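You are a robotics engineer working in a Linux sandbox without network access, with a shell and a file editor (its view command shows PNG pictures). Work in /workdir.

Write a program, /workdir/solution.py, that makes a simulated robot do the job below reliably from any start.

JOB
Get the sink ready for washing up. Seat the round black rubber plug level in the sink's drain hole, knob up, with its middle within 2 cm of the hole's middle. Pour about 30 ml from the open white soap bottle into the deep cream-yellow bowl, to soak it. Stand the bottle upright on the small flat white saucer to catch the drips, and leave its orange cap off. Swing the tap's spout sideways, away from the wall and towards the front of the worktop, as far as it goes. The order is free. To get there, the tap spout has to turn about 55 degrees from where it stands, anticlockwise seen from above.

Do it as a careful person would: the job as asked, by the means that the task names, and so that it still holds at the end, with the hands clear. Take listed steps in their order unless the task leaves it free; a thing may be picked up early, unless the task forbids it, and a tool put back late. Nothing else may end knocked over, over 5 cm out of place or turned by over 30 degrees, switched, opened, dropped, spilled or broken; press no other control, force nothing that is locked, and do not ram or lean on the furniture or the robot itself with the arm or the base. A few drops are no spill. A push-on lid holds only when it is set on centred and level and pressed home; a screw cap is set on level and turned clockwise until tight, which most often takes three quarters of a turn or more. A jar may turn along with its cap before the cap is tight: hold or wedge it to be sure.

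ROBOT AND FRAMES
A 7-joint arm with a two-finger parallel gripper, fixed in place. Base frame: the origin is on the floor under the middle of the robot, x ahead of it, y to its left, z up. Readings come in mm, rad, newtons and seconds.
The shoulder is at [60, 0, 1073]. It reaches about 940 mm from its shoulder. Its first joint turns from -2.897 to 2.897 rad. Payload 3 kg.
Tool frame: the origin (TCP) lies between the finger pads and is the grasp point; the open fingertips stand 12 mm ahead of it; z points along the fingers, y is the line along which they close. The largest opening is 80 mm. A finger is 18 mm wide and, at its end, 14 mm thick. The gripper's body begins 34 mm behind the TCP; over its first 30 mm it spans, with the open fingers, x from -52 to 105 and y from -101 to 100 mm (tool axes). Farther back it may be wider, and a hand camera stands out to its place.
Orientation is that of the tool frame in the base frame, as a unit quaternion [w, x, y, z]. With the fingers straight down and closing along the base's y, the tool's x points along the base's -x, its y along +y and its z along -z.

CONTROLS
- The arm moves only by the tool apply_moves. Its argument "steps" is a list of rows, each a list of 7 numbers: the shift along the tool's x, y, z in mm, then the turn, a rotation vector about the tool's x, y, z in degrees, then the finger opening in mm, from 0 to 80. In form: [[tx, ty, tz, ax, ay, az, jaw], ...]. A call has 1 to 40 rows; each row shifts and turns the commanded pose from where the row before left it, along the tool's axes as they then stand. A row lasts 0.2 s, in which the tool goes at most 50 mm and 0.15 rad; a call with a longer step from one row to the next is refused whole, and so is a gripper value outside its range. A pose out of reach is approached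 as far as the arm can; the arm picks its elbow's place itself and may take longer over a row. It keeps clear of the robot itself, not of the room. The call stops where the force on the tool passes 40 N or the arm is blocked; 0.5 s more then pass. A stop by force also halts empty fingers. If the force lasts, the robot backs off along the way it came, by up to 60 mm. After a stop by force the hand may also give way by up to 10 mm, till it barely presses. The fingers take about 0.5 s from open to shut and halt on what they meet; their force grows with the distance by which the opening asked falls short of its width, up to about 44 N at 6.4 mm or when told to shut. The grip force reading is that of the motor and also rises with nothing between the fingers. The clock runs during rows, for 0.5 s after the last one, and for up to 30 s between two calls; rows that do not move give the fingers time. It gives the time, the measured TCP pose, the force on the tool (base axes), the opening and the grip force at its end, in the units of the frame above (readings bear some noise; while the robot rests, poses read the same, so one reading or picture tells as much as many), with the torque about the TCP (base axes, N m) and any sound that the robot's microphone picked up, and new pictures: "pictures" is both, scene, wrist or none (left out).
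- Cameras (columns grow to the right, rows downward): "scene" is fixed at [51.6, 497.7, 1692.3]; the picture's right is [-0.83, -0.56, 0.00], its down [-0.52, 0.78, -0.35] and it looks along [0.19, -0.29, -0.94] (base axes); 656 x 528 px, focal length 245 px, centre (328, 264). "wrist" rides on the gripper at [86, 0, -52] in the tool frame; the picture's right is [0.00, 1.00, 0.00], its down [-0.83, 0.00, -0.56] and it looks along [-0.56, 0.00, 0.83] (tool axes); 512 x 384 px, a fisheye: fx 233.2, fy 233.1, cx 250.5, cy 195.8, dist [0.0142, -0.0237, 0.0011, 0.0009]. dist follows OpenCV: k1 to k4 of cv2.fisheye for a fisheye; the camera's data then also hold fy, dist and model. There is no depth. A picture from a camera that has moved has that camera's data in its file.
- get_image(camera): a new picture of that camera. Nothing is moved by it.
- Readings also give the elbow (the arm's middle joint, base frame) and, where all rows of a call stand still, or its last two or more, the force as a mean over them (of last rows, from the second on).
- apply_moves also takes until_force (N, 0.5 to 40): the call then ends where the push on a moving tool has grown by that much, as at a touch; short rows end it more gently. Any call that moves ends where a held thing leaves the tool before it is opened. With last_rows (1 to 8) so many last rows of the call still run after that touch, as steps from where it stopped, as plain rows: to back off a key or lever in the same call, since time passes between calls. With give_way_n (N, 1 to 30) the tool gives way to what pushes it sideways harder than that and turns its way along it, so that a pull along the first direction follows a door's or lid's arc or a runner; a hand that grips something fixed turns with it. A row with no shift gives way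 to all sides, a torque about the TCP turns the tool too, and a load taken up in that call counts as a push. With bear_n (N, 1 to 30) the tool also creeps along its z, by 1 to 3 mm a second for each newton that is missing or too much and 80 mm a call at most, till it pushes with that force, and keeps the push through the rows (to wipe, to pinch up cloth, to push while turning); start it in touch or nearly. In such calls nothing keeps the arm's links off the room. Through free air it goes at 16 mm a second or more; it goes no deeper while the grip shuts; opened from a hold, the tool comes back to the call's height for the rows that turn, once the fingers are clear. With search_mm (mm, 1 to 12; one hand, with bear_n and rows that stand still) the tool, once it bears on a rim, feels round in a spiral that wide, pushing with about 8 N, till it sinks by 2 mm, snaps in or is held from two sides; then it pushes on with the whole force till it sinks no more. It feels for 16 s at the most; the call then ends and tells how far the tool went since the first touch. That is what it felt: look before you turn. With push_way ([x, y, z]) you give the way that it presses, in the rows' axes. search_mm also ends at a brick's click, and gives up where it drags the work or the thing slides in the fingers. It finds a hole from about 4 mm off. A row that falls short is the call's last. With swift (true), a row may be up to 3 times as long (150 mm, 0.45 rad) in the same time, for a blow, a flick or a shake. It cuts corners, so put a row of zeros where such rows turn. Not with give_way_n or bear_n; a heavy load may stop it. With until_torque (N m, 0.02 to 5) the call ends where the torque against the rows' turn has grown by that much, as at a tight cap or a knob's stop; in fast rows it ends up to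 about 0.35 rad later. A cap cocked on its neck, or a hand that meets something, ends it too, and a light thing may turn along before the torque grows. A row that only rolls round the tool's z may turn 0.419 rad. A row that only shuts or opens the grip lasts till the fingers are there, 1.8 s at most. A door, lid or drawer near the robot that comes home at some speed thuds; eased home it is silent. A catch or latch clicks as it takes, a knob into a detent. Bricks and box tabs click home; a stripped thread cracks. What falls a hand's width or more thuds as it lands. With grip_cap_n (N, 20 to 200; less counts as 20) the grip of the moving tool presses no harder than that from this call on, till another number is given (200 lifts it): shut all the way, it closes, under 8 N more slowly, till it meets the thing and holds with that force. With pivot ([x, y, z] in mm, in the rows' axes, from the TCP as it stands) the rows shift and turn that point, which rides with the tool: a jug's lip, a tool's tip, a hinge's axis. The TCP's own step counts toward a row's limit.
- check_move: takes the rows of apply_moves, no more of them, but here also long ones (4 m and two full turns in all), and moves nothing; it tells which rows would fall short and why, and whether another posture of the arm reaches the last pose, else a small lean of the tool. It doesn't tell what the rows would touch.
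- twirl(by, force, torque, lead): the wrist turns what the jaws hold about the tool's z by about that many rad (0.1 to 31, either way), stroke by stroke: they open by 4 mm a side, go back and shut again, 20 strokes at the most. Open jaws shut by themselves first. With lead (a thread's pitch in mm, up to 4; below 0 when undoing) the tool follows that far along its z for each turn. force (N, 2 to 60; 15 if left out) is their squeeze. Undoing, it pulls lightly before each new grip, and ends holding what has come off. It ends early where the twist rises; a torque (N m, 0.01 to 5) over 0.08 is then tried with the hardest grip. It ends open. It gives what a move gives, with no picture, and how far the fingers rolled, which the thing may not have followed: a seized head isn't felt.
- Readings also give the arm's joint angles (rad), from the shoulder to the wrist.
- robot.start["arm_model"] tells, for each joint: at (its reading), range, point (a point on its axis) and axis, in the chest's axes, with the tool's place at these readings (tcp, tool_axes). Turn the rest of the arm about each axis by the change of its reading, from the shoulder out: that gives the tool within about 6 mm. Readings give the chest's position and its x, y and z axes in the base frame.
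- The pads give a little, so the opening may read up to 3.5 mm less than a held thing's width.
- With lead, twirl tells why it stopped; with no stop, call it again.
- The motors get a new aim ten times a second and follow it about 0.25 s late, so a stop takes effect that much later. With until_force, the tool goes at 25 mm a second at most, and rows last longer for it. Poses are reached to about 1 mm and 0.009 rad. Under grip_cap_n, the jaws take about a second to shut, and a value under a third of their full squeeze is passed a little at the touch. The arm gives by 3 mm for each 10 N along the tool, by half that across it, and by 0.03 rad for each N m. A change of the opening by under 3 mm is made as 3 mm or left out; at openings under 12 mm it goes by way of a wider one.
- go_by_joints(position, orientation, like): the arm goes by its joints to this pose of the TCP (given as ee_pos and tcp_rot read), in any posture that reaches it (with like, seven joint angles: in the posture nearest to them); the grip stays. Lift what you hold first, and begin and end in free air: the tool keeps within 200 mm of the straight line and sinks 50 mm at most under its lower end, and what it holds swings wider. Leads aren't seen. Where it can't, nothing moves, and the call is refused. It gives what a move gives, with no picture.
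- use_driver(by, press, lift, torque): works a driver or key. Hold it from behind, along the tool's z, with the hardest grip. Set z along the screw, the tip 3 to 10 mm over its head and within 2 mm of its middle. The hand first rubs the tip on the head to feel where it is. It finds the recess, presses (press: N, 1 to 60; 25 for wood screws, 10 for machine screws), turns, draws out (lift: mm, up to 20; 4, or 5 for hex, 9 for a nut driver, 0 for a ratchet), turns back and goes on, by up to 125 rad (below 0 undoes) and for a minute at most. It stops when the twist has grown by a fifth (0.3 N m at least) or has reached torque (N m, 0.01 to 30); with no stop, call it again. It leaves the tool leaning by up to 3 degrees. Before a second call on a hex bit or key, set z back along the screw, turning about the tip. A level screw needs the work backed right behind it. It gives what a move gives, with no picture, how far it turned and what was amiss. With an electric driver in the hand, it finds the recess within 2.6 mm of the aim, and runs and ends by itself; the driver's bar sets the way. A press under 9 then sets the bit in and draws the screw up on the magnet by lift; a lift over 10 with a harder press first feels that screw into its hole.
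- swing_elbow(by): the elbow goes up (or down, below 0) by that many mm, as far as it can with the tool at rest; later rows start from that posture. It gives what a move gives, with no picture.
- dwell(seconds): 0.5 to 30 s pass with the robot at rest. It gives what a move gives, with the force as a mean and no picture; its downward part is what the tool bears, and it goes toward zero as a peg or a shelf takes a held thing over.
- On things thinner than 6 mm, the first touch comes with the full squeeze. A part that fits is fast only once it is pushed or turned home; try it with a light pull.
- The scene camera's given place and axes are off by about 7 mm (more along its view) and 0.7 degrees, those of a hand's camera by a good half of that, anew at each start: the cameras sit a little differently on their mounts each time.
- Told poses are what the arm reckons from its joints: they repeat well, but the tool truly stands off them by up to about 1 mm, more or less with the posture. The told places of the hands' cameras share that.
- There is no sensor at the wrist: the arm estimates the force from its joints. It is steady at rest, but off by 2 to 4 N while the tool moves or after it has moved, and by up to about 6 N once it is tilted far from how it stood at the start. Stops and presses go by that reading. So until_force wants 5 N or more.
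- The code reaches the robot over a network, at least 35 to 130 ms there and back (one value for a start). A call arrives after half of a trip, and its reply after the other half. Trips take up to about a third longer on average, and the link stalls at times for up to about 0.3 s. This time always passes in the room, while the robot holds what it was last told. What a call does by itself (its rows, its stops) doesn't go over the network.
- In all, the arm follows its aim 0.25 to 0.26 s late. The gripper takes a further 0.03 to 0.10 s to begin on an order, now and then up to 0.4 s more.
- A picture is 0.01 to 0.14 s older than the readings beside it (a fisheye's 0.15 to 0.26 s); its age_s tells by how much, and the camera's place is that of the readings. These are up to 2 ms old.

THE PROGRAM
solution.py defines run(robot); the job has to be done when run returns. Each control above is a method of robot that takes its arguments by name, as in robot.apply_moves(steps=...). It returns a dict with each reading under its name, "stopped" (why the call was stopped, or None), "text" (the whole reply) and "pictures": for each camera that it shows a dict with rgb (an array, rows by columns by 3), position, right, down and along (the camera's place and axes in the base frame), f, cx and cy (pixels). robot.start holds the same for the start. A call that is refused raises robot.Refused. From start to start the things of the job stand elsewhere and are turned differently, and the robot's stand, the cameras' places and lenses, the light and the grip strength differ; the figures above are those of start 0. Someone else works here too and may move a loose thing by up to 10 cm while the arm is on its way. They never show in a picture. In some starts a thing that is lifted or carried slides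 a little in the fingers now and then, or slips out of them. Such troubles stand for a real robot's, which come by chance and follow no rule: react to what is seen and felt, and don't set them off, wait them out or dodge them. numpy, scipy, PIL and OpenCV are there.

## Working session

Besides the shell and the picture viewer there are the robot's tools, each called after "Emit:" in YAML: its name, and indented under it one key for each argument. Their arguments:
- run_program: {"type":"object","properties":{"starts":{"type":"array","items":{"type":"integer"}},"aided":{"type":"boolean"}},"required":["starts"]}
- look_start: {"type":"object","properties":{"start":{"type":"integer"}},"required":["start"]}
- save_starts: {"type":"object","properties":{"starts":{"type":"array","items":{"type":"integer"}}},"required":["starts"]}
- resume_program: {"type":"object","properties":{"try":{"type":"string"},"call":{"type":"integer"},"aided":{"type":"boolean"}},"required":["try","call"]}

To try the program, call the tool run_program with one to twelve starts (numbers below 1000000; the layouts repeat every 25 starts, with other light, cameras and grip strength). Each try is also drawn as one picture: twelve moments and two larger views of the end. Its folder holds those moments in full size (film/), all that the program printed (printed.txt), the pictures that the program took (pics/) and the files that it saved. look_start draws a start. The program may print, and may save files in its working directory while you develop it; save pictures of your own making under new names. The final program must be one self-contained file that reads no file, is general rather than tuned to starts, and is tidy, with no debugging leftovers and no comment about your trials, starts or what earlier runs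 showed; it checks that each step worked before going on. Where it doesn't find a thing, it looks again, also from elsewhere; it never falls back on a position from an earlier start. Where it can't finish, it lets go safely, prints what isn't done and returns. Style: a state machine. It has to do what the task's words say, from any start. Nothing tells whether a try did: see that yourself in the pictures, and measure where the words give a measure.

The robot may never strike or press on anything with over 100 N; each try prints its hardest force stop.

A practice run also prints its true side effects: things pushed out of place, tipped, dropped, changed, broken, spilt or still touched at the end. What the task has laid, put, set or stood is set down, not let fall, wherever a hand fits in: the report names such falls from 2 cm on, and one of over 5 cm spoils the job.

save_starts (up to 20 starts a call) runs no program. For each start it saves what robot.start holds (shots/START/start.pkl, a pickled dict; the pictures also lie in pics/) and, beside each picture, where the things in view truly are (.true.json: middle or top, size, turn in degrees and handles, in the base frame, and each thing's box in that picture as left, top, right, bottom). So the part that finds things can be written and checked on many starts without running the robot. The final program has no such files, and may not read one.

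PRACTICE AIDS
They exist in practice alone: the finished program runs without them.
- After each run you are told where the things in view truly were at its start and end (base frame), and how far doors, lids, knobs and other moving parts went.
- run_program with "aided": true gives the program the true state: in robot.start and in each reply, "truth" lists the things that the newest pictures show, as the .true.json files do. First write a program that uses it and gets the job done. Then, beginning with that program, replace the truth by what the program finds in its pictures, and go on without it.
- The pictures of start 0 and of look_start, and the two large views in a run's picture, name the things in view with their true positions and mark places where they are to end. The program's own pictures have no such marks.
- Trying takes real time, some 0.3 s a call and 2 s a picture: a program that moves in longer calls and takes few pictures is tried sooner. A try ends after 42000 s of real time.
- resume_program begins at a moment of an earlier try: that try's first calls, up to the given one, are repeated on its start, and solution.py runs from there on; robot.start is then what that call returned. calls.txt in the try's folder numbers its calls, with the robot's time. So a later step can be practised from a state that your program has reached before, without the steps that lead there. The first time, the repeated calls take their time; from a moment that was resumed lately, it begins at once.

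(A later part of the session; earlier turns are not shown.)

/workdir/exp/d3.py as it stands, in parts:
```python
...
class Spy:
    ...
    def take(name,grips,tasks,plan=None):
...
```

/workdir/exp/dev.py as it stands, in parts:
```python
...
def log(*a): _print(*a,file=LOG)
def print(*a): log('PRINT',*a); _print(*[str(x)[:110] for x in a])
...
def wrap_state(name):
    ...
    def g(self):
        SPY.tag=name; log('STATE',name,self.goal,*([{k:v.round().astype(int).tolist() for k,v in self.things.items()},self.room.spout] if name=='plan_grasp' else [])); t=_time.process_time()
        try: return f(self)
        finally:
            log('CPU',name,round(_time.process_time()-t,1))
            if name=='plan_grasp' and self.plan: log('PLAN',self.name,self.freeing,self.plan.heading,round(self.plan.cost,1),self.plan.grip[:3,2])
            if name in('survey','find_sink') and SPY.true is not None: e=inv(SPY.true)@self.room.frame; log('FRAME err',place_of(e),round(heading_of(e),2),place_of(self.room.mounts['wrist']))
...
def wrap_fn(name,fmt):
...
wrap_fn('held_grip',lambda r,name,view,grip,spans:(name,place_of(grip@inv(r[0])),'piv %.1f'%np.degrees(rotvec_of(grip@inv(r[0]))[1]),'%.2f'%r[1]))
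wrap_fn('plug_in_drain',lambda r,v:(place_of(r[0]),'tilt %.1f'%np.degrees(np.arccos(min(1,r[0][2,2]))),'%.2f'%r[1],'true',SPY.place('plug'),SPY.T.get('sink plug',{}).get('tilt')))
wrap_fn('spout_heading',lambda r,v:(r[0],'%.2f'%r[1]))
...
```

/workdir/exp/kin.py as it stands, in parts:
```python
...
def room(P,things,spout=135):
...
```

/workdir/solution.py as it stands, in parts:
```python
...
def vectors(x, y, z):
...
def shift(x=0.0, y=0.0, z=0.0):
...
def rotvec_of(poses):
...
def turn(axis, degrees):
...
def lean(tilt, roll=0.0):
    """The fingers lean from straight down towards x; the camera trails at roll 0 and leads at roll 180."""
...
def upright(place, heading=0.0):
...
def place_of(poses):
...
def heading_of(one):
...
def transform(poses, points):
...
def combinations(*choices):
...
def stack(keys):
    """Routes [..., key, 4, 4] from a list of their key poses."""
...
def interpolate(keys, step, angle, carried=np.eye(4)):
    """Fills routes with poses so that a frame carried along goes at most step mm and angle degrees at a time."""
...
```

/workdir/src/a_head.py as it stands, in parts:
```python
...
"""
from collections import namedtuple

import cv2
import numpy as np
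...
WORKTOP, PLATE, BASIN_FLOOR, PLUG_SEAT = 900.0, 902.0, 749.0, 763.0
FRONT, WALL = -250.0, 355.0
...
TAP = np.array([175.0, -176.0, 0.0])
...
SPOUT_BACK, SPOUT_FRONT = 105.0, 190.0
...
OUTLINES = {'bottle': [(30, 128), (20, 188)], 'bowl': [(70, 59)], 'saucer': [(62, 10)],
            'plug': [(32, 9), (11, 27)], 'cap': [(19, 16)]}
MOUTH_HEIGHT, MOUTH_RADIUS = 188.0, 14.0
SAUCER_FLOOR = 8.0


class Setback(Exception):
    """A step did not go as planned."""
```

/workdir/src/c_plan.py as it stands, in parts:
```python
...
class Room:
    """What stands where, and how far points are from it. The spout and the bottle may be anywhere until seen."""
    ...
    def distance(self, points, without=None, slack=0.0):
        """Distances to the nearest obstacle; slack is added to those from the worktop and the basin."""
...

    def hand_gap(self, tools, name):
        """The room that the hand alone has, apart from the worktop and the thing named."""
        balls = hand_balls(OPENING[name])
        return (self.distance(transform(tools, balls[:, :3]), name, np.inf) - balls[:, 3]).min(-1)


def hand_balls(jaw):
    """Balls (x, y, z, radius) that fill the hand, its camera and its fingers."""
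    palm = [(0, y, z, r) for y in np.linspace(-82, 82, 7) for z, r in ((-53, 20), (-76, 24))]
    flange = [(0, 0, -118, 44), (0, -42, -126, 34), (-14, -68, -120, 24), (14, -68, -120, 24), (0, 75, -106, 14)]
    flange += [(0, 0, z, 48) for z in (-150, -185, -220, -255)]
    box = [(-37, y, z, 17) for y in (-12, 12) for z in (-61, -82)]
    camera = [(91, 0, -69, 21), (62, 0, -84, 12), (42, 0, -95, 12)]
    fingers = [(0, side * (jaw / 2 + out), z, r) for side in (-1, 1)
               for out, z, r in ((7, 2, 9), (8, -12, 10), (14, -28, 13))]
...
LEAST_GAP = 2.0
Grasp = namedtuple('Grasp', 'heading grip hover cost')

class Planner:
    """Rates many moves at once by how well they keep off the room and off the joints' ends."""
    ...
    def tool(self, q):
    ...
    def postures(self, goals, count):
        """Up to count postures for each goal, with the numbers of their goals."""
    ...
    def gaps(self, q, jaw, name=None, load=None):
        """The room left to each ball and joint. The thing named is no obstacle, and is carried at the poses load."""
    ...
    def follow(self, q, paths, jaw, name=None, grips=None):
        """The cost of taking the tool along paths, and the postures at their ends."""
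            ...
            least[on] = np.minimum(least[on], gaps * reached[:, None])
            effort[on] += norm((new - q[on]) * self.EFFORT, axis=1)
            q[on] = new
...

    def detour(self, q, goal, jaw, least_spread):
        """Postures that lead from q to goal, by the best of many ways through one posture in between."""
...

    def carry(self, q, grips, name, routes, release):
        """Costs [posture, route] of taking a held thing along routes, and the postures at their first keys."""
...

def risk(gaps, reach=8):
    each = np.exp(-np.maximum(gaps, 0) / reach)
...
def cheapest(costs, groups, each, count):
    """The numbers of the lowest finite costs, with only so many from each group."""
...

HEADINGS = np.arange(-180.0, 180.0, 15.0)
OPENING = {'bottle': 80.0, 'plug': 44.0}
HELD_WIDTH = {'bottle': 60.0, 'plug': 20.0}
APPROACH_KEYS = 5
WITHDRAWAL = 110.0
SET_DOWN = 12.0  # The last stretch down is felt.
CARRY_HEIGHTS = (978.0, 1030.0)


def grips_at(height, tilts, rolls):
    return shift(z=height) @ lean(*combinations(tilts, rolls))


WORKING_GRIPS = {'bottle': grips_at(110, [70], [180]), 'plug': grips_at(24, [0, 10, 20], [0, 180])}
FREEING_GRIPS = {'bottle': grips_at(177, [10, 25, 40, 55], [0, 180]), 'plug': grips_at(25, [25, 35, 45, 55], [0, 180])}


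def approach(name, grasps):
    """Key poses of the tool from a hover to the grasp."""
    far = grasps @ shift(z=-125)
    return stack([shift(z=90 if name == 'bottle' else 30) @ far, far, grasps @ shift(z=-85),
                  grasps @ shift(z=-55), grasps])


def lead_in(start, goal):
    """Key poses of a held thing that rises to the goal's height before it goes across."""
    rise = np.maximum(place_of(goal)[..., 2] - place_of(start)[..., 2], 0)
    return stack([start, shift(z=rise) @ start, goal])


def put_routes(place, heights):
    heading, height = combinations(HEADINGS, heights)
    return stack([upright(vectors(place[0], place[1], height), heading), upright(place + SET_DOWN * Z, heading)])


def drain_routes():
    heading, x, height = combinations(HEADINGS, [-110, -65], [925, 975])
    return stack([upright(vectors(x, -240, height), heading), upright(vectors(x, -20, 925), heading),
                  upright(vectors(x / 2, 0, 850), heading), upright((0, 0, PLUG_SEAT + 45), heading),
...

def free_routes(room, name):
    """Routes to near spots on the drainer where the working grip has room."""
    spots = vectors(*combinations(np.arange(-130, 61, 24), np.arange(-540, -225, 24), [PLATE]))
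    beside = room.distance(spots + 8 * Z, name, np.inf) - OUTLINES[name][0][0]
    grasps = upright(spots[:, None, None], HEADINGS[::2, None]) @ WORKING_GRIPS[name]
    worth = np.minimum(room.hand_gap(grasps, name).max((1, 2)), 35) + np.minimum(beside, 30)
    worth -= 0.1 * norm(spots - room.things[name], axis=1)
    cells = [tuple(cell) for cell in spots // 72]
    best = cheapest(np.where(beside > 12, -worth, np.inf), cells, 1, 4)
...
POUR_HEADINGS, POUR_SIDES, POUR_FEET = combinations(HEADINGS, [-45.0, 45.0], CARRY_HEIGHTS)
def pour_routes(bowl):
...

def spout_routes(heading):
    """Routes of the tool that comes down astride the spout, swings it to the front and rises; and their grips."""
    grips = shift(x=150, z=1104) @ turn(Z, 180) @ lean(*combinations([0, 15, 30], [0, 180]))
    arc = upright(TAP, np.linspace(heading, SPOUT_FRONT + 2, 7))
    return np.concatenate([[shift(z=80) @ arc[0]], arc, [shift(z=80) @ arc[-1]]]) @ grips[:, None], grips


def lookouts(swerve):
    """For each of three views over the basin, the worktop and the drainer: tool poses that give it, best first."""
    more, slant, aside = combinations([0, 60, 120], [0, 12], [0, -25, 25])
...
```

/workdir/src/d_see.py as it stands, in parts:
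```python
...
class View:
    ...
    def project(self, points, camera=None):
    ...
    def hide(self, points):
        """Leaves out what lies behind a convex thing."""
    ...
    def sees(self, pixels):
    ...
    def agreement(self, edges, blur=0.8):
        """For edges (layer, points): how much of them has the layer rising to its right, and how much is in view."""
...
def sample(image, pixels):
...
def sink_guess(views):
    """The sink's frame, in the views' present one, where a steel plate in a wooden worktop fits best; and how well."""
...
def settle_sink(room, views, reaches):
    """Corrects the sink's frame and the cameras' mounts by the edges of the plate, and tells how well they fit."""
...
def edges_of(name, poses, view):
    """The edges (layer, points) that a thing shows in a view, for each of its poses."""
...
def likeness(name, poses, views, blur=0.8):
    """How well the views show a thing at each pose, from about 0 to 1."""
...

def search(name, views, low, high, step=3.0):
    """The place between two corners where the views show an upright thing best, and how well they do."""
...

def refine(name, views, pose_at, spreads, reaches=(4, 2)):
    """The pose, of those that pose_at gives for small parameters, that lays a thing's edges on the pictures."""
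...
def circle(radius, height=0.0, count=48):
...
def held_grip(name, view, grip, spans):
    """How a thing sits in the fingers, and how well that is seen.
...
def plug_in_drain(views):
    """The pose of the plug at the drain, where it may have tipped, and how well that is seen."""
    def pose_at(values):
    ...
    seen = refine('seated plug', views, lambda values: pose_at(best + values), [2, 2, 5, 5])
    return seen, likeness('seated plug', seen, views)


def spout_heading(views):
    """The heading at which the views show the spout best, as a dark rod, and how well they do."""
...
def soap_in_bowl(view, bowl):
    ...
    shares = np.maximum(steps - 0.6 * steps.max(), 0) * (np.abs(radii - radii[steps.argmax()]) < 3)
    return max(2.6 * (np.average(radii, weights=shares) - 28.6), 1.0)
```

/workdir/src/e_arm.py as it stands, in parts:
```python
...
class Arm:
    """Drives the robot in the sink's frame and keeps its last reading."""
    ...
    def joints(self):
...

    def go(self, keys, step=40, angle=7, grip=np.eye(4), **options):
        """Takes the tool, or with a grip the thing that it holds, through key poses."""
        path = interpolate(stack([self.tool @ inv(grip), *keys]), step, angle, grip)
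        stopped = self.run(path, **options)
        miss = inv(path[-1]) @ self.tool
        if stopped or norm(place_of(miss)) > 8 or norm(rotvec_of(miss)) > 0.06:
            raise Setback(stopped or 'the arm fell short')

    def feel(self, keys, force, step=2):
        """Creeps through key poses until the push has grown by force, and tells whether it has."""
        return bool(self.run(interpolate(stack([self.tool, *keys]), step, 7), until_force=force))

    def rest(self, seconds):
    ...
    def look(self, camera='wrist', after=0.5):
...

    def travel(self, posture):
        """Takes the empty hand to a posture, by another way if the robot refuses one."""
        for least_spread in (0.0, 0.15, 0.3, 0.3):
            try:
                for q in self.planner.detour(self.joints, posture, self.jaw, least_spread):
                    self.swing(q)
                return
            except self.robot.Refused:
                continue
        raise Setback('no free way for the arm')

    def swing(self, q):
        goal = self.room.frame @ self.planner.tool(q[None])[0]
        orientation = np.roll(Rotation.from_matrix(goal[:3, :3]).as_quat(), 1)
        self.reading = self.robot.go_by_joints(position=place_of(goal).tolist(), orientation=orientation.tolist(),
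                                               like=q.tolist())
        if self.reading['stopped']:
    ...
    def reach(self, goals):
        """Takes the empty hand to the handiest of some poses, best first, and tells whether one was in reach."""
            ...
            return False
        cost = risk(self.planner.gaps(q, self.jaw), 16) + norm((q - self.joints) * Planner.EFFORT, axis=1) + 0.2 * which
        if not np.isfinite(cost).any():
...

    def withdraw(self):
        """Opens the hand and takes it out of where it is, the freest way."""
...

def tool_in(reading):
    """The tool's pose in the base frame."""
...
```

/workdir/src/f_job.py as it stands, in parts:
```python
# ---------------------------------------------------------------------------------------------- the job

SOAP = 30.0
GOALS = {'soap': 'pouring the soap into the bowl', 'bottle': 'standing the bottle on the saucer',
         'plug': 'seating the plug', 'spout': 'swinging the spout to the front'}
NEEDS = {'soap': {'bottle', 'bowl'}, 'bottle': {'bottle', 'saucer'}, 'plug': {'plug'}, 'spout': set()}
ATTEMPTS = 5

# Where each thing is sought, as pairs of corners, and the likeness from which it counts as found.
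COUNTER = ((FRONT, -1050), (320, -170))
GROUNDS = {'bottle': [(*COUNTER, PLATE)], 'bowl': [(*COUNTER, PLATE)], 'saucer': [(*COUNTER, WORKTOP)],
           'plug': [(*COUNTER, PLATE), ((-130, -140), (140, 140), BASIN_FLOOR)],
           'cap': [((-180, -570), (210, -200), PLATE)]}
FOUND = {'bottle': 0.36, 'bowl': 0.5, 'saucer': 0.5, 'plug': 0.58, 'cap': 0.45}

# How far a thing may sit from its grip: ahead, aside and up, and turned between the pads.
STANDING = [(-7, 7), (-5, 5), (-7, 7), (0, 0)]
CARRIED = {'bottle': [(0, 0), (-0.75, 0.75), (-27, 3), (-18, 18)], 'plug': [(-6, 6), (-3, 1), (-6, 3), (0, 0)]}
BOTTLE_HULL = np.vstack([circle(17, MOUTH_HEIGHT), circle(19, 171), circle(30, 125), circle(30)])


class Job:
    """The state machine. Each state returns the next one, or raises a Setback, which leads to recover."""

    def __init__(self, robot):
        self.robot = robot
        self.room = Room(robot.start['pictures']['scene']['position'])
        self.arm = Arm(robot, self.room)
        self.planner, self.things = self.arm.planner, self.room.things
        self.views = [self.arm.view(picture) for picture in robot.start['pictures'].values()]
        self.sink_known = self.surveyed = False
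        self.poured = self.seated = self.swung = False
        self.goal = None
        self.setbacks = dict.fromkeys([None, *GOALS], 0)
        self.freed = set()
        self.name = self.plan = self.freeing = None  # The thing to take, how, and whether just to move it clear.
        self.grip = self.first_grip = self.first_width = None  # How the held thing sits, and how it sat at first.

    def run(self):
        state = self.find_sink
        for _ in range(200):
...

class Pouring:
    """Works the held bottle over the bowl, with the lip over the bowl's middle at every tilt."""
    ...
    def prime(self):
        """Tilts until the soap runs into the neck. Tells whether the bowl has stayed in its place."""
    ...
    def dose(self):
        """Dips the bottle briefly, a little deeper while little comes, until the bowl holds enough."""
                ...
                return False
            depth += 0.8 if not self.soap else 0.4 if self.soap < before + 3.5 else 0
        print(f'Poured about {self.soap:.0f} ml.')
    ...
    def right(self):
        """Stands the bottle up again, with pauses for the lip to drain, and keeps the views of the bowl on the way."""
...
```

```bash
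cd /workdir && cp -r src src_v1 && python - <<'P'
def sub(s,a,b,n=1):
    assert s.count(a)>=1,a
    assert n==0 or s.count(a)==n,(a,s.count(a))
    return s.replace(a,b)
def between(s,a,b,new):
    i=s.index(a); j=s.index(b,i); return s[:i]+new+s[j:]
s=open('src/c_plan.py').read()
s=between(s,"    def hand_gap(","def hand_balls",'''    def hand_gap(self, tools, jaw, without=None, slack=0.0):
        """The room that the hand alone has."""
        balls = hand_balls(jaw)
        return (self.distance(transform(tools, balls[:, :3]), without, slack) - balls[:, 3]).min(-1)


''')
s=sub(s,"Grasp = namedtuple('Grasp', 'heading grip hover cost')","Grasp = namedtuple('Grasp', 'hold heading grip hover cost')")
s=between(s,"    def detour(","    def carry(",'''    def way_out(self, q, jaw):
        """How far the tool goes back, and then up, to get from a posture into the open; and the posture there."""
        back, rise = combinations([0, 55, WITHDRAWAL], [0, 60, 120, 200])
        routes = interpolate(retreat(self.tool(q[None])[0], back, rise), 25, 18)
        cost, ends = self.follow(np.tile(q, (len(back), 1)), routes, jaw)
        cost += 0.5 * np.maximum(50 - self.gaps(ends, jaw)[:, :-7].min(1), 0) + 0.004 * (back + rise)
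        best = cost.argmin() if np.isfinite(cost).any() else -1
        return back[best], rise[best], ends[best]

    def detour(self, q, goal, jaw, least_spread):
        """Postures that lead from q to goal, by a short way through one posture in between that keeps well clear."""
        spread = np.linspace(least_spread, 0.7, 300)[:, None] * self.random.normal(size=(300, 7))
        vias = np.clip((q + goal) / 2 + spread, self.low + 0.1, self.high - 0.1)
        vias = vias[np.argsort(self.effort(vias - q) + self.effort(goal - vias))]
        at_ends = self.gaps(np.array([q, goal]), jaw)[:, :-7].min(0)
        for clearance in (60, 40, 25):
            needed = np.clip(0.8 * at_ends, 10, clearance)
            for via in vias[(self.gaps(vias, jaw)[:, :-7] > needed).all(1)][:80]:
                if (self.gaps(self.stages([q, via, goal], 0.006), jaw)[:, :-7] > needed).all():
                    return self.stages([q, via, goal] if least_spread or norm(2 * via - q - goal) > 1e-6 else [q, goal], 0.2)
        raise Setback('no free way for the arm')

    def effort(self, change):
        return norm(change * self.EFFORT, axis=-1)

    def stages(self, corners, effort):
        """Postures along straight lines between corners, no more than an effort apart."""
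        return np.vstack([np.linspace(a, b, int(self.effort(b - a) / effort) + 2)[1:] for a, b in zip(corners, corners[1:])])

''')
s=sub(s,"effort[on] += norm((new - q[on]) * self.EFFORT, axis=1)","effort[on] += self.effort(new - q[on])")
s=between(s,"    def carry(","def risk(",'''    def carry(self, q, grips, hold, routes, release):
        """Costs [posture, route] of taking a held thing along routes, and the postures at their first keys."""
        shape = len(q), len(routes)
        q, grips = np.repeat(q, shape[1], 0), np.repeat(grips, shape[1], 0)
        routes = np.tile(routes, (shape[0], 1, 1, 1))
        there = interpolate(lead_in(self.tool(q) @ inv(grips), routes[:, 0]), 35, 15, grips)
        cost, first = self.follow(q, there, hold.width, hold.name, grips)
        on = np.isfinite(cost)
        if on.any():
            more, q = self.follow(first[on], interpolate(routes[on], 35, 18, grips[on]), hold.width, hold.name, grips[on])
            if release:
                away = interpolate(retreat(routes[on, -1] @ grips[on], WITHDRAWAL, 0)[:, :2], 40, 18)
                more += self.follow(q, away, hold.opening, hold.name)[0]
            cost[on] += more
        cost += 0.06 * np.maximum(routes[:, 0, 2, 3] - PLATE - 20, 0)  # What is carried low can't fall far.
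        return cost.reshape(shape), first.reshape(shape + (7,))

    def pick(self, now, hold, tasks, headings=np.arange(-180, 180, 7.5)):
        """The best grasp by which a thing is taken up so that the tasks (routes, release) can follow, if any."""
        heading, which = combinations(headings, np.arange(len(hold.grips)))
        grips = hold.grips[which]
        grasps = upright(self.room.things[hold.name], heading) @ grips
        free = np.flatnonzero(self.room.hand_gap(grasps, hold.opening, hold.name, 25) > LEAST_GAP)
        if not len(free):
            return None
        q, which = self.postures(grasps[free], 1500 // (len(free) + 30))
        which = free[which]
        if len(q):
            backwards = approach(hold, grasps[which])[:, [-1, -1, 1, 0]]
            cost, hover = self.follow(q, interpolate(backwards, 25, 18), hold.opening, hold.name)
            cost += 0.5 * self.effort(hover - now)
            source = cheapest(cost, which, 1, 36)
            q, cost = q[source], cost[source]
        for routes, release in tasks:
            if not len(q):
                break
            more, first = self.carry(q, grips[which[source]], hold, routes, release)
            more = (cost[:, None] + more).ravel()
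            best = cheapest(more, np.repeat(source, len(routes)), 2, 16)
            q, cost, source = first.reshape(-1, 7)[best], more[best], source[best // len(routes)]
        if not len(q):
            return None
        return Grasp(hold, heading[which[source[0]]], grips[which[source[0]]], hover[source[0]], cost[0])


''')
s=between(s,"HEADINGS = np.arange","def lead_in",'''HEADINGS = np.arange(-180.0, 180.0, 15.0)
APPROACH_KEYS = 5
WITHDRAWAL = 110.0
SET_DOWN = 12.0  # The last stretch down is felt.
CARRY_HEIGHTS = (978.0, 1030.0)


def grips_at(height, tilts, rolls):
    return shift(z=height) @ lean(*combinations(tilts, rolls))


# The ways to hold a thing: its name, the fingers' opening before and on it, and the grips to choose from.
Hold = namedtuple('Hold', 'name opening width grips')
BY_BODY = Hold('bottle', 80, 58, grips_at(110, [70], [180]))
BY_NECK = Hold('bottle', 70, 34, grips_at(177, [10, 25, 40, 55], [180]))
BY_KNOB = Hold('plug', 44, 19, grips_at(24, [0, 10, 20], [0, 180]))
BY_KNOB_ASLANT = Hold('plug', 44, 19, grips_at(25, [25, 35, 45, 55], [0, 180]))
BY_RIM = Hold('plug', 80, 63, grips_at(UPSET_HEIGHT, [-55, -45, -30, -20, -10], [0, 180]) @ shift(z=-3))
TURN_OVER = shift(z=UPSET_HEIGHT + 6) @ turn(Y, -75) @ shift(z=-UPSET_HEIGHT)  # Lifts the knob of an upset plug.


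def approach(hold, grasps):
    """Key poses of the tool from a hover to the grasp."""
    far = grasps @ shift(z=-125)
    return stack([shift(z=90 if hold.name == 'bottle' else 30) @ far, far, grasps @ shift(z=-85),
                  grasps @ shift(z=-55), grasps])


def retreat(tool, back, rise):
    """Key poses of a tool that goes back along its fingers and then up."""
    behind = tool @ shift(z=-np.asarray(back))
    return stack([tool, behind, shift(z=rise) @ behind])


''')
s=sub(s,"heading, x, height = combinations(HEADINGS, [-110, -65], [925, 975])","heading, x, height = combinations(HEADINGS, [-110, -65], [PLATE + 16, 975])")
s=sub(s,"upright(vectors(x, -20, 925), heading)","upright(vectors(x, -20, PLATE + 16), heading)")
s=between(s,"def free_routes","    worth -= 0.1",'''def free_routes(room, name):
    """Routes to near spots on the drainer where the thing is easy to take."""
    spots = vectors(*combinations(np.arange(-130, 61, 24), np.arange(-540, -225, 24), [PLATE]))
    beside = room.distance(spots + 8 * Z, name, np.inf) - OUTLINES[name][0][0]
    hold = BY_BODY if name == 'bottle' else BY_KNOB
    grasps = upright(spots[:, None, None], HEADINGS[::2, None]) @ hold.grips
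    worth = np.minimum(room.hand_gap(grasps, hold.opening, name, np.inf).max((1, 2)), 35) + np.minimum(beside, 30)
''')
s=between(s,"def spout_routes","def lookouts",'''def spout_routes(heading):
    """Routes of the tool that comes down astride the spout, swings it to the front and leaves; and their grips."""
    aside, tilt, roll = combinations([0, -30, 30], [0, 15, 30], [0, 180])
    grips = shift(x=150, z=1104) @ turn(X, aside) @ turn(Z, 180) @ lean(tilt, roll)
    arc = upright(TAP, np.linspace(heading, SPOUT_FRONT + 2, 7)) @ grips[:, None]
    return np.concatenate([arc[:, :1] @ shift(z=-80), arc, arc[:, -1:] @ shift(z=-80)], 1), grips


''')
open('src/c_plan.py','w').write(s)

s=open('src/a_head.py').read()
s=sub(s,"SAUCER_FLOOR = 8.0","SAUCER_FLOOR = 8.0\nUPSET_HEIGHT = 26.0  # Of the middle of the plug's disc, when the plug lies on its knob.")
open('src/a_head.py','w').write(s)

s=open('src/d_see.py').read()
s=between(s,"def search(","def refine(",'''def search(name, views, low, high, step=3.0, attitude=np.eye(4)):
    """The place between two corners where the views show a thing best, and how well they do."""
    places = vectors(*combinations(*[np.arange(a, b + 0.1, step) for a, b in zip(low, high)]))
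    scores = np.concatenate([likeness(name, upright(part) @ attitude, views)
                             for part in np.array_split(places, len(places) // 4000 + 1)])
    best = places[scores.argmax()]
    seen = refine(name, views, lambda values: upright(best + (*values, 0)) @ attitude, [4, 4])
    return place_of(seen @ inv(attitude)), likeness(name, seen, views)


def upset_attitude(heading):
    """How the disc of an upset plug lies: aslant with the knob at a heading or, with none, flat on the knob."""
    slant = np.eye(4) if heading is None else turn(Z, heading) @ turn(Y, -45)
    return shift(z=UPSET_HEIGHT) @ slant @ shift(z=-3.5)


''')
s=sub(s,'''    """The pose of the plug at the drain, where it may have tipped, and how well that is seen."""''','''    """The pose of the plug at the drain, where it may have tipped, or None if no dark disc is there."""''')
s=sub(s,'''    return seen, likeness('seated plug', seen, views)
''','''    darker = []
    for view in views:
        disc, floor = view.project(transform(seen, np.array([circle(25, 5), circle(52, -10)])))
        light = sample(view.layers['light'], np.array([disc, floor]))
        darker += list((light[1] - light[0])[view.sees(disc) & view.sees(floor)])
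    return seen if likeness('seated plug', seen, views) > 0.45 and np.median(darker or [0]) > 0.5 else None
''')
s=sub(s,"- 28.6), 1.0)","- 29.6), 1.0)")
open('src/d_see.py','w').write(s)

s=open('src/e_arm.py').read()
s=between(s,"    def go(","    def feel(",'''    def go(self, keys, step=40, angle=7, grip=np.eye(4), **options):
        """Takes the tool, or with a grip the thing that it holds, through key poses; slowly close to things."""
        path = stack([self.tool, *interpolate(stack([self.tool @ inv(grip), *keys]), step, angle, grip)])
        close = self.room.hand_gap(path, self.width) < 12
        path = np.concatenate([interpolate(path[k:k + 2], 8, 2.5) if close[k:k + 2].any() else path[k + 1:k + 2]
                               for k in range(len(path) - 1)])
        stopped = self.run(path, **options)
        miss = inv(path[-1]) @ self.tool
        if stopped or norm(place_of(miss)) > 8 or norm(rotvec_of(miss)) > 0.06:
            raise Setback(stopped or 'the arm fell short')

''')
s=between(s,"    def travel(","    def swing(",'''    def travel(self, posture):
        """Takes the empty hand into the open, across by the joints, and in again to a posture."""
        self.withdraw()
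        back, rise, outside_posture = self.planner.way_out(posture, self.jaw)
        for least_spread in (0.0, 0.15, 0.3, 0.3):
            try:
                for q in self.planner.detour(self.joints, outside_posture, self.jaw, least_spread):
                    self.swing(q)
            except self.robot.Refused:
                continue
            if back or rise:
                self.go(retreat(self.planner.tool(posture[None])[0], back, rise)[1::-1], 25)
            return
        raise Setback('no free way for the arm')

''')
s=sub(s,"norm((q - self.joints) * Planner.EFFORT, axis=1)","self.planner.effort(q - self.joints)")
s=between(s,"    def withdraw(","def tool_in",'''    def withdraw(self, **options):
        """Takes the hand out into the open, if it isn't there."""
        back, rise, _ = self.planner.way_out(self.joints, self.jaw)
        if back or rise:
            self.go(retreat(self.tool, back, rise)[1:], 25, **options)


''')
open('src/e_arm.py','w').write(s)
P
python - <<'P'
s=open('/workdir/src/f_job.py').read()
tail=s[s.index("class Pouring:"):]
head='''# ---------------------------------------------------------------------------------------------- the job

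SOAP = 30.0
GOALS = {'soap': 'pouring the soap into the bowl', 'bottle': 'standing the bottle on the saucer',
         'plug': 'seating the plug', 'spout': 'swinging the spout to the front'}
NEEDS = {'soap': {'bottle', 'bowl'}, 'bottle': {'bottle', 'saucer'}, 'plug': {'plug'}, 'spout': set()}
TRIES = 8

# Where each thing is sought, as corners and a height, and the likeness from which it counts as found.
COUNTER = ((FRONT, -1050), (320, -170))
GROUNDS = {'bottle': [(*COUNTER, PLATE)], 'bowl': [(*COUNTER, PLATE)], 'saucer': [(*COUNTER, WORKTOP)],
           'cap': [((-180, -570), (210, -200), PLATE)],
           'plug': [(*COUNTER, PLATE), ((-130, -140), (140, 140), BASIN_FLOOR)]}
FOUND = {'bottle': 0.36, 'bowl': 0.5, 'saucer': 0.5, 'cap': 0.45, 'plug': 0.66}
HULLS = {'bottle': np.vstack([circle(17, MOUTH_HEIGHT), circle(19, 171), circle(30, 125), circle(30)]),
         'bowl': np.vstack([circle(68, 57), circle(35)]), 'plug': np.vstack([circle(33), circle(33, 6)])}

# How far a thing may sit from its grip: ahead, aside and up, and turned between the pads.
STANDING = [(-7, 7), (-5, 5), (-7, 7), (0, 0)]
CARRIED = {'bottle': [(0, 0), (-0.75, 0.75), (-27, 3), (-18, 18)], 'plug': [(-6, 6), (-3, 1), (-6, 3), (0, 0)]}


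class Job:
    """The state machine. Each state returns the next one, or raises a Setback, which leads to recover."""

    def __init__(self, robot):
        self.robot = robot
        self.room = Room(robot.start['pictures']['scene']['position'])
        self.arm = Arm(robot, self.room)
        self.planner, self.things = self.arm.planner, self.room.things
        self.first_views = [self.arm.view(picture) for picture in robot.start['pictures'].values()]
        self.sink_known = self.surveyed = False
        self.poured = self.seated = self.swung = False
        self.goal = self.name = self.plan = None  # The goal at hand, the thing to take for it, and how.
        self.tries = dict.fromkeys([None, *GOALS], 0)
        self.moved_clear = set()
        self.upset, self.knob_heading = False, None  # Whether the plug lies on its knob, and how.
        self.grip = self.first_grip = self.first_width = None  # How the held thing sits, and how it sat at first.

    def run(self):
        state = self.find_sink
        while state and self.tries[None] < TRIES:
            try:
                state = state()
            except (Setback, self.robot.Refused) as setback:
                print(f'{state.__name__}: {setback}')
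                self.tries[None] += self.goal is None
                state = self.recover
        self.let_go()
        print('\\n'.join('Not done: ' + GOALS[goal] for goal in self.undone()) or 'All done.')

    def undone(self):
        stood = NEEDS['bottle'] <= set(self.things) and norm((self.things['bottle'] - self.things['saucer'])[:2]) < 14
        done = {'soap': self.poured, 'bottle': stood, 'plug': self.seated, 'spout': self.swung}
        return [goal for goal in GOALS if not done[goal]]

    def again(self, state, reason):
        """Goes back to a state, as long as the goal has tries left."""
        if self.tries[self.goal] >= TRIES:
            raise Setback(reason)
        print(f'Once more: {reason}.')
        self.tries[self.goal] += 1
        return state

    # ------------------------------------------------------------------------------------------ states

    def find_sink(self):
        """Finds the sink roughly, and rolls the hand for other views until it does."""
        self.room.frame = np.eye(4)
        self.room.mounts = {camera: np.eye(4) for camera in self.room.mounts}
        roll = -np.sign(self.arm.joints[6]) * 0.9 * np.eye(7)[6]
        for _ in range(4):
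            frame, fit = sink_guess(self.first_views)
            if fit > 0.4:
                self.room.frame = frame
                settle_sink(self.room, self.first_views, (16, 8, 4))
                return self.survey
            self.arm.go(self.planner.tool((self.arm.joints + roll)[None]))
            self.first_views += [self.arm.look(), self.arm.look('scene')]
        print("The sink isn't to be seen.")
        return None

    def survey(self):
        """Looks over the sink from above and places everything; from elsewhere too while something is missing."""
        self.goal, views, missing = None, [], ['spout', *GROUNDS]
        self.arm.grip(80)
        for swerve in (0, 35, -35):
            views += [self.arm.look() for poses in lookouts(swerve) if self.arm.reach(poses)]
            views.append(self.arm.look('scene'))
            if not self.sink_known:
                self.first_views += views
                if settle_sink(self.room, self.first_views, (12, 6, 3, 2, 2)) < 0.6:
                    raise Setback("the sink's edges don't fit the pictures")
                self.sink_known = True
            missing = [name for name in missing if not self.find(name, views)]
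            if set(missing) <= {'cap'}:
                break
        for name in missing:
            self.things.pop(name, None)
        self.seated &= 'plug' not in missing
        self.surveyed = True
        return self.choose

    def choose(self):
        """Picks the next goal. The job ends when a fresh survey leaves none that can be reached."""
        for self.goal in self.undone():
            if self.tries[self.goal] < TRIES and NEEDS[self.goal] <= set(self.things):
                self.tries[self.goal] += 1
                self.surveyed = False
                self.name = 'bottle' if self.goal == 'soap' else self.goal
                return self.swing_spout if self.goal == 'spout' else self.plan_grasp
        return None if self.surveyed else self.survey

    def plan_grasp(self):
        """Plans the grasp for the goal, or one that first moves the thing to where it is easier to take."""
        name, now = self.name, self.arm.joints
        if name == 'plug' and self.upset:
            headings = HEADINGS if self.knob_heading is None else self.knob_heading + np.array([-6, 0, 6])
            self.plan = self.planner.pick(now, BY_RIM, [(self.clear_routes(BY_RIM), True)], headings)
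        else:
            tasks = [(pour_routes(self.things['bowl']), False)] if self.goal == 'soap' else []
            if name == 'plug' or 'saucer' in self.things:
                tasks.append((self.goal_routes(), True))
            hold, other = (BY_KNOB, BY_KNOB_ASLANT) if name == 'plug' else (BY_BODY, BY_NECK)
            self.plan = self.planner.pick(now, hold, tasks)
            cost = self.plan.cost if self.plan else np.inf
            if cost > (999 if name in self.moved_clear else 26):
                plan = self.planner.pick(now, other, [(self.clear_routes(other), True)])
                self.plan = plan if plan and plan.cost + 10 < cost else self.plan
        if not self.plan:
            raise Setback(f'no grasp of the {name} is in reach')
        return self.close_in

    def close_in(self):
        """Brings the open hand round the thing in stages, and starts over if the thing has been moved."""
        name, hold, planned, trail = self.name, self.plan.hold, self.things[self.name], []
        self.arm.grip(hold.opening)
        self.arm.travel(self.plan.hover)
        for stage in range(1, APPROACH_KEYS):
            trail.append(self.arm.tool)
            if not self.refind(name, [self.arm.look()]) or norm(self.things[name] - planned) > 12:
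                self.arm.go(trail[::-1], 25)
                if not self.refind(name, [self.arm.look(), self.arm.look('scene')], 130):
                    raise Setback(f'the {name} is no longer where it was')
                return self.again(self.plan_grasp, f'the {name} has been moved')
            grasp = upright(self.things[name], self.plan.heading) @ self.plan.grip
            self.arm.go([approach(hold, grasp)[stage]], 20, until_force=15 if stage == APPROACH_KEYS - 1 else None)
        return self.grasp

    def grasp(self):
        """Shuts the fingers, checks what they hold and lifts it off."""
        name, hold, grip = self.name, self.plan.hold, self.plan.grip
        if name == 'bottle' and held_grip(name, self.arm.look(), grip, STANDING)[1] < 0.25:
            raise Setback("the bottle isn't between the fingers")
        self.arm.grip(0)
        self.arm.rest(0.5)
        if abs(self.arm.width - hold.width) > 4.5:
            raise Setback(f'the fingers have shut to {self.arm.width:.0f} mm, which is not on the {name}')
        if hold is BY_BODY:
            grip = held_grip(name, self.arm.look(), grip, STANDING)[0]
        self.grip, self.first_grip, self.first_width = grip, grip, self.arm.width
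        self.arm.go([shift(z=14) @ self.arm.tool], 7)
        self.check_grip()
        if hold is BY_BODY:
            return self.pour if self.goal == 'soap' else self.stand_bottle
        return self.seat_plug if hold is BY_KNOB else self.move_clear

    def move_clear(self):
        """Puts the held thing down on a free spot of the drainer, and turns an upset plug over on the way."""
        self.moved_clear.add(self.name)
        self.put_aside()
        views = self.release()
        return self.choose if self.plan.hold is not BY_RIM and self.refind(self.name, views) else self.survey

    def pour(self):
        """Tilts the bottle over the bowl until the soap is at its neck, then tips it out in small doses."""
        routes = pour_routes(self.things['bowl'])
        number = self.start_route(routes, release=False)
        pouring = Pouring(self, POUR_HEADINGS[number], POUR_SIDES[number])
        try:
            self.poured = pouring.prime() and pouring.dose()
        finally:
            pouring.right()
        if self.poured:
            self.goal = 'bottle'
            return self.stand_bottle if 'saucer' in self.things else self.move_clear
        if not self.refind('bowl', pouring.views + [self.arm.look('scene')], 130):
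            raise Setback('the bowl is no longer where it was')
        return self.again(self.pour, 'the bowl has been moved')

    def stand_bottle(self):
        """Sets the bottle down in the middle of the saucer."""
        routes = self.goal_routes()
        above, over = routes[self.start_route(routes)]
        if self.saucer_gone():
            return self.again(self.follow_saucer, 'the saucer has been moved')
        height = self.lower(over) - self.things['saucer'][2]
        if self.saucer_gone() or (abs(height - SAUCER_FLOOR) > 5 and self.tries['bottle'] < 2):
            self.carry([above])
            return self.again(self.follow_saucer, "the saucer isn't under the bottle")
        self.things['bottle'] = self.things['saucer'] + SAUCER_FLOOR * Z
        views = self.release()
        if not self.refind('bottle', views):
            raise Setback("the bottle isn't standing where it was put")
        self.hide_things(views, ['bottle'])
        if not self.refind('saucer', views, 130) or 'bottle' in self.undone():
            raise Setback("the bottle isn't in the middle of the saucer")
        return self.choose

    def follow_saucer(self):
        """Takes the bottle aside to see where the saucer is now."""
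        here = self.arm.tool @ inv(self.grip)
        self.start_route(stack([here @ shift(*combinations([-80, 0], [-220, 220]), 30)] * 2), release=False)
        if not self.refind('saucer', [self.look_past(), self.look_past('scene')], 130):
            raise Setback('the saucer is no longer where it was')
        return self.stand_bottle

    def seat_plug(self):
        """Takes the plug down to the drain, which it sights on the way, and seats it."""
        routes, views = self.goal_routes(), []
        route = routes[self.start_route(routes)]
        for key in route[-4:-1]:
            self.carry([key])
            views.append(self.check_grip())
            views[-1].hide(transform(self.arm.tool @ inv(self.grip), HULLS['plug']))
        drain, fit = search('drain', views, (-8, -8, BASIN_FLOOR), (8, 8, BASIN_FLOOR), 1)
        drain = drain[:2] if fit > 0.35 else (0, 0)  # Where the chrome mirrors the hand, the sink's edges place it.
        if abs(self.lower(shift(*drain) @ route[-1]) - PLUG_SEAT) > 6:
            raise Setback("the plug doesn't come down on the drain")
        self.things['plug'] = vectors(*drain, PLUG_SEAT)
        plug = plug_in_drain(self.release()[-1:])
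        self.seated = plug is not None and norm(place_of(plug)[:2]) < 10 and plug[2, 2] > np.cos(np.radians(7))
        if not self.seated:
            raise Setback("the plug doesn't sit level in the drain")
        return self.choose

    def swing_spout(self):
        """Takes the spout between loose fingers and leads it round until it meets its stop."""
        if self.room.spout is None:
            raise Setback("the spout isn't to be seen")
        routes, grips = spout_routes(self.room.spout)
        q, which = self.planner.postures(routes[:, 0], 20)
        cost = self.planner.follow(q, interpolate(routes[which], 30, 15), 70, 'spout')[0]
        cost += self.planner.effort(q - self.arm.joints) + 4 * np.abs(grips[which, 2, 1])
        if not np.isfinite(cost).any():
            raise Setback('the spout is out of reach')
        grip = grips[which[cost.argmin()]]
        self.arm.grip(70)
        self.arm.travel(q[cost.argmin()])
        self.arm.go([upright(TAP, self.room.spout) @ grip], 20, until_force=15)
        self.arm.grip(0)
        self.arm.rest(0.5)
        if not 16 < self.arm.width < 28:
            raise Setback(f'the fingers have shut to {self.arm.width:.0f} mm, which is not on the spout')
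        self.arm.grip(self.arm.width + 7)
        for force in (12, 22, 32):
            arc = upright(TAP, np.linspace(self.room.spout, SPOUT_FRONT + 12, 20)[1:])
            stopped = self.arm.feel(arc @ grip, force, 4)
            self.room.spout = heading_of(self.arm.tool @ inv(grip)) % 360
            self.swung = stopped and self.room.spout > SPOUT_FRONT - 1.5
            if self.swung:
                break
        self.room.spout = min(self.room.spout, SPOUT_FRONT)
        self.arm.grip(70)
        self.arm.go([self.arm.tool @ shift(z=-80)], 20)
        if not self.swung:
            raise Setback("the spout hasn't come to its stop")
        return self.choose

    def recover(self):
        """Gets the hand empty and clear after a setback, and has everything looked for anew."""
        self.goal = None
        if not self.sink_known:
            return self.find_sink
        self.arm.rest(1.0)
        if self.holding() and not self.over_free_ground():
            with suppress(Setback):
                self.put_aside()
        self.let_go()
        with suppress(Setback):
            self.arm.withdraw(until_force=15)
        return self.survey

    # ------------------------------------------------------------------------------------------ looking

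    def find(self, name, views):
        """Places the spout or a loose thing anew by some views, and tells whether they show it."""
        if name == 'spout':
            heading, fit = spout_heading(views)
            if fit > 0.2:
                self.room.spout, self.swung = heading, self.swung and heading > SPOUT_FRONT - 7
            return fit > 0.2
        if name == 'plug':
            return self.find_plug(views)
        place, fit = self.seek(name, views)
        if fit > FOUND[name]:
            self.things[name] = place
        if name == 'saucer' and 'bottle' in self.things and norm(self.things['bottle'] - place) < 40:
            self.things['bottle'][2] = WORKTOP + SAUCER_FLOOR
            self.refind('bottle', views)
        return fit > FOUND[name]

    def find_plug(self, views):
        """Seeks the plug at the drain, then upright anywhere, then upset."""
        plug, self.upset = plug_in_drain(views), False
        self.seated &= plug is not None and norm(place_of(plug)[:2]) < 10
        if plug is not None:
            self.things['plug'] = place_of(plug @ shift(z=24)) - 24 * Z
            return True
        self.hide_things(views, ['bottle', 'bowl'])
        place, fit = self.seek('plug', views)
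        if fit < 0.75:
            for heading in [None, *HEADINGS[::2]]:
                other, other_fit = self.seek('plug', views, upset_attitude(heading))
                if other_fit > fit:
                    place, fit, self.upset, self.knob_heading = other, other_fit, True, heading
        if fit > FOUND['plug']:
            self.things['plug'] = place
        return fit > FOUND['plug']

    def seek(self, name, views, attitude=np.eye(4)):
        """The best place for a thing on all its grounds, and how well the views show it there."""
        return max((search(name, views, (*low, height), (*high, height), 3, attitude)
                    for low, high, height in GROUNDS[name]), key=lambda found: found[1])

    def refind(self, name, views, reach=24):
        """Corrects a thing's place by some views, and tells whether they show it within reach of the last one."""
        place, span = self.things[name], vectors(reach, reach, 0)
        model = 'seated plug' if name == 'plug' and abs(place[2] - PLUG_SEAT) < 6 else name
        attitude = upset_attitude(self.knob_heading) if name == 'plug' and self.upset else np.eye(4)
        place, fit = search(model, views, place - span, place + span, 2, attitude)
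        found = fit > min(FOUND[name], 0.45)
        if found:
            self.things[name] = place
        return found

    def hide_things(self, views, names):
        for view in views:
            for name in set(names) & set(self.things):
                view.hide(self.things[name] + HULLS[name])

    def look_past(self, camera='wrist', after=0.5):
        """A view without the part that the held bottle hides."""
        view = self.arm.look(camera, after)
        view.hide(transform(self.arm.tool @ inv(self.grip), HULLS['bottle']))
        return view

    def saucer_gone(self):
        """Whether the scene camera has the saucer's place in view and doesn't see it there."""
        view, place = self.look_past('scene'), self.things['saucer']
        if view.agreement(edges_of('saucer', upright(place), view))[1] < 0.4:
            return False
        seen, fit = search('saucer', [view], place - (24, 24, 0), place + (24, 24, 0), 2)
        return fit < 0.35 or norm(seen - place) > 16

    # ------------------------------------------------------------------------------------------ handling

    def holding(self):
        return self.grip is not None and self.arm.width > 10

    def check_grip(self):
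        """Corrects the grip by a look at the held thing, and returns that view."""
        view, hold = self.arm.look(), self.plan.hold
        if self.arm.width < self.first_width - 4:
            raise Setback(f'the {self.name} has slipped')
        if hold is BY_BODY or (hold is BY_KNOB and norm(place_of(self.arm.tool) - self.things['plug']) > 50):
            grip, fit = held_grip(self.name, view, self.first_grip, CARRIED[self.name])
            if fit > (0.3 if hold is BY_BODY else 0.65):
                self.grip = grip
        return view

    def goal_routes(self):
        """The routes of the thing at hand to where it is to end."""
        if self.name == 'bottle':
            return put_routes(self.things['saucer'] + SAUCER_FLOOR * Z, CARRY_HEIGHTS[:1])
        return drain_routes()[:, 1 if self.things['plug'][2] < PLATE - 50 else 0:]

    def clear_routes(self, hold):
        routes = free_routes(self.room, hold.name)
        return routes @ TURN_OVER if hold is BY_RIM else routes

    def carry(self, keys):
        self.arm.go(keys, 30, 6, self.grip)

    def start_route(self, routes, release=True):
        """Carries the held thing to the start of the best route, and returns that route's number."""
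        cost = self.planner.carry(self.arm.joints[None], self.grip[None], self.plan.hold, routes, release)[0][0]
        if not np.isfinite(cost).any():
            raise Setback(f'no free way for the {self.name}')
        for key in lead_in(self.arm.tool @ inv(self.grip), routes[cost.argmin(), 0])[1:]:
            if not np.allclose(key, self.arm.tool @ inv(self.grip), atol=0.02 + 4 * np.eye(4)[3]):
                self.carry([key])
                self.check_grip()
        return cost.argmin()

    def lower(self, over):
        """Lowers the held thing by way of a pose until it is borne, and returns the height of its foot."""
        self.arm.go([over], 20, 6, self.grip)
        self.check_grip()
        self.carry([over])
        if not self.arm.feel([shift(z=-SET_DOWN - 18) @ self.arm.tool], 7):
            raise Setback(f'nothing bears the {self.name}')
        return (self.arm.tool @ inv(self.grip))[2, 3]

    def put_aside(self):
        routes = self.clear_routes(self.plan.hold)
        over = routes[self.start_route(routes), -1]
        self.lower(over)
        self.things[self.name] = vectors(*place_of(over)[:2], PLATE)

    def release(self):
        """Opens the hand, draws it back and returns the views on the way."""
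        self.arm.grip(self.plan.hold.opening)
        self.grip, views = None, []
        for _ in range(2):
            self.arm.go([self.arm.tool @ shift(z=-WITHDRAWAL / 2)], 20)
            views.append(self.arm.look())
        return views

    def over_free_ground(self):
        """Whether the held thing can be set down straight below: on the counter, or the plug in the basin."""
        x, y, z = place_of(self.arm.tool @ inv(self.grip))
        beside = self.room.distance(vectors(x, y, PLATE + 8), self.name, np.inf) > OUTLINES[self.name][0][0] + 3
        return z < PLATE - 20 or (beside and x > FRONT + 45 and y < -215)

    def let_go(self):
        """Sets down what the hand still holds, and opens it."""
        if self.holding():
            self.arm.feel([shift(z=-230) @ self.arm.tool], 7, 4)
        self.arm.grip(max(self.arm.jaw, 44 if self.name == 'plug' and self.arm.width < 40 else 80))
        self.grip = None


'''
tail=tail.replace("depth += 0.8 if not self.soap else 0.4 if self.soap < before + 3.5 else 0","depth += 0.8 if not self.soap else 0.3 if self.soap < before + 2 else 0")
open('/workdir/src/f_job.py','w').write(head+tail)
s=open('/workdir/src/a_head.py').read()
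s=s.replace("from collections import namedtuple\n","from collections import namedtuple\nfrom contextlib import suppress\n")
open('/workdir/src/a_head.py','w').write(s)
s=open('/workdir/exp/dev.py').read()
s=s.replace("log('PLAN',self.name,self.freeing,self.plan.heading,round(self.plan.cost,1),self.plan.grip[:3,2])","log('PLAN',[k for k,v in globals().items() if v is self.plan.hold][0],self.plan.heading,round(self.plan.cost,1),self.plan.grip[:3,2],'roll',self.plan.grip[1,1].round())")
s=s.replace("wrap_fn('plug_in_drain',lambda r,v:(place_of(r[0]),'tilt %.1f'%np.degrees(np.arccos(min(1,r[0][2,2]))),'%.2f'%r[1],","wrap_fn('plug_in_drain',lambda r,v:(*([None] if r is None else [place_of(r),'tilt %.1f'%np.degrees(np.arccos(min(1,r[2,2])))]),")
open('/workdir/exp/dev.py','w').write(s)
P
tools/b.sh; wc -l solution.py; awk 'length>120{print FILENAME": "FNR": "length}' src/*.py
```

```text
1406 solution.py
src/c_plan.py: 52: 122
src/c_plan.py: 169: 125
src/c_plan.py: 177: 125
src/c_plan.py: 188: 122
src/d_see.py: 103: 122
src/f_job.py: 485: 128
```

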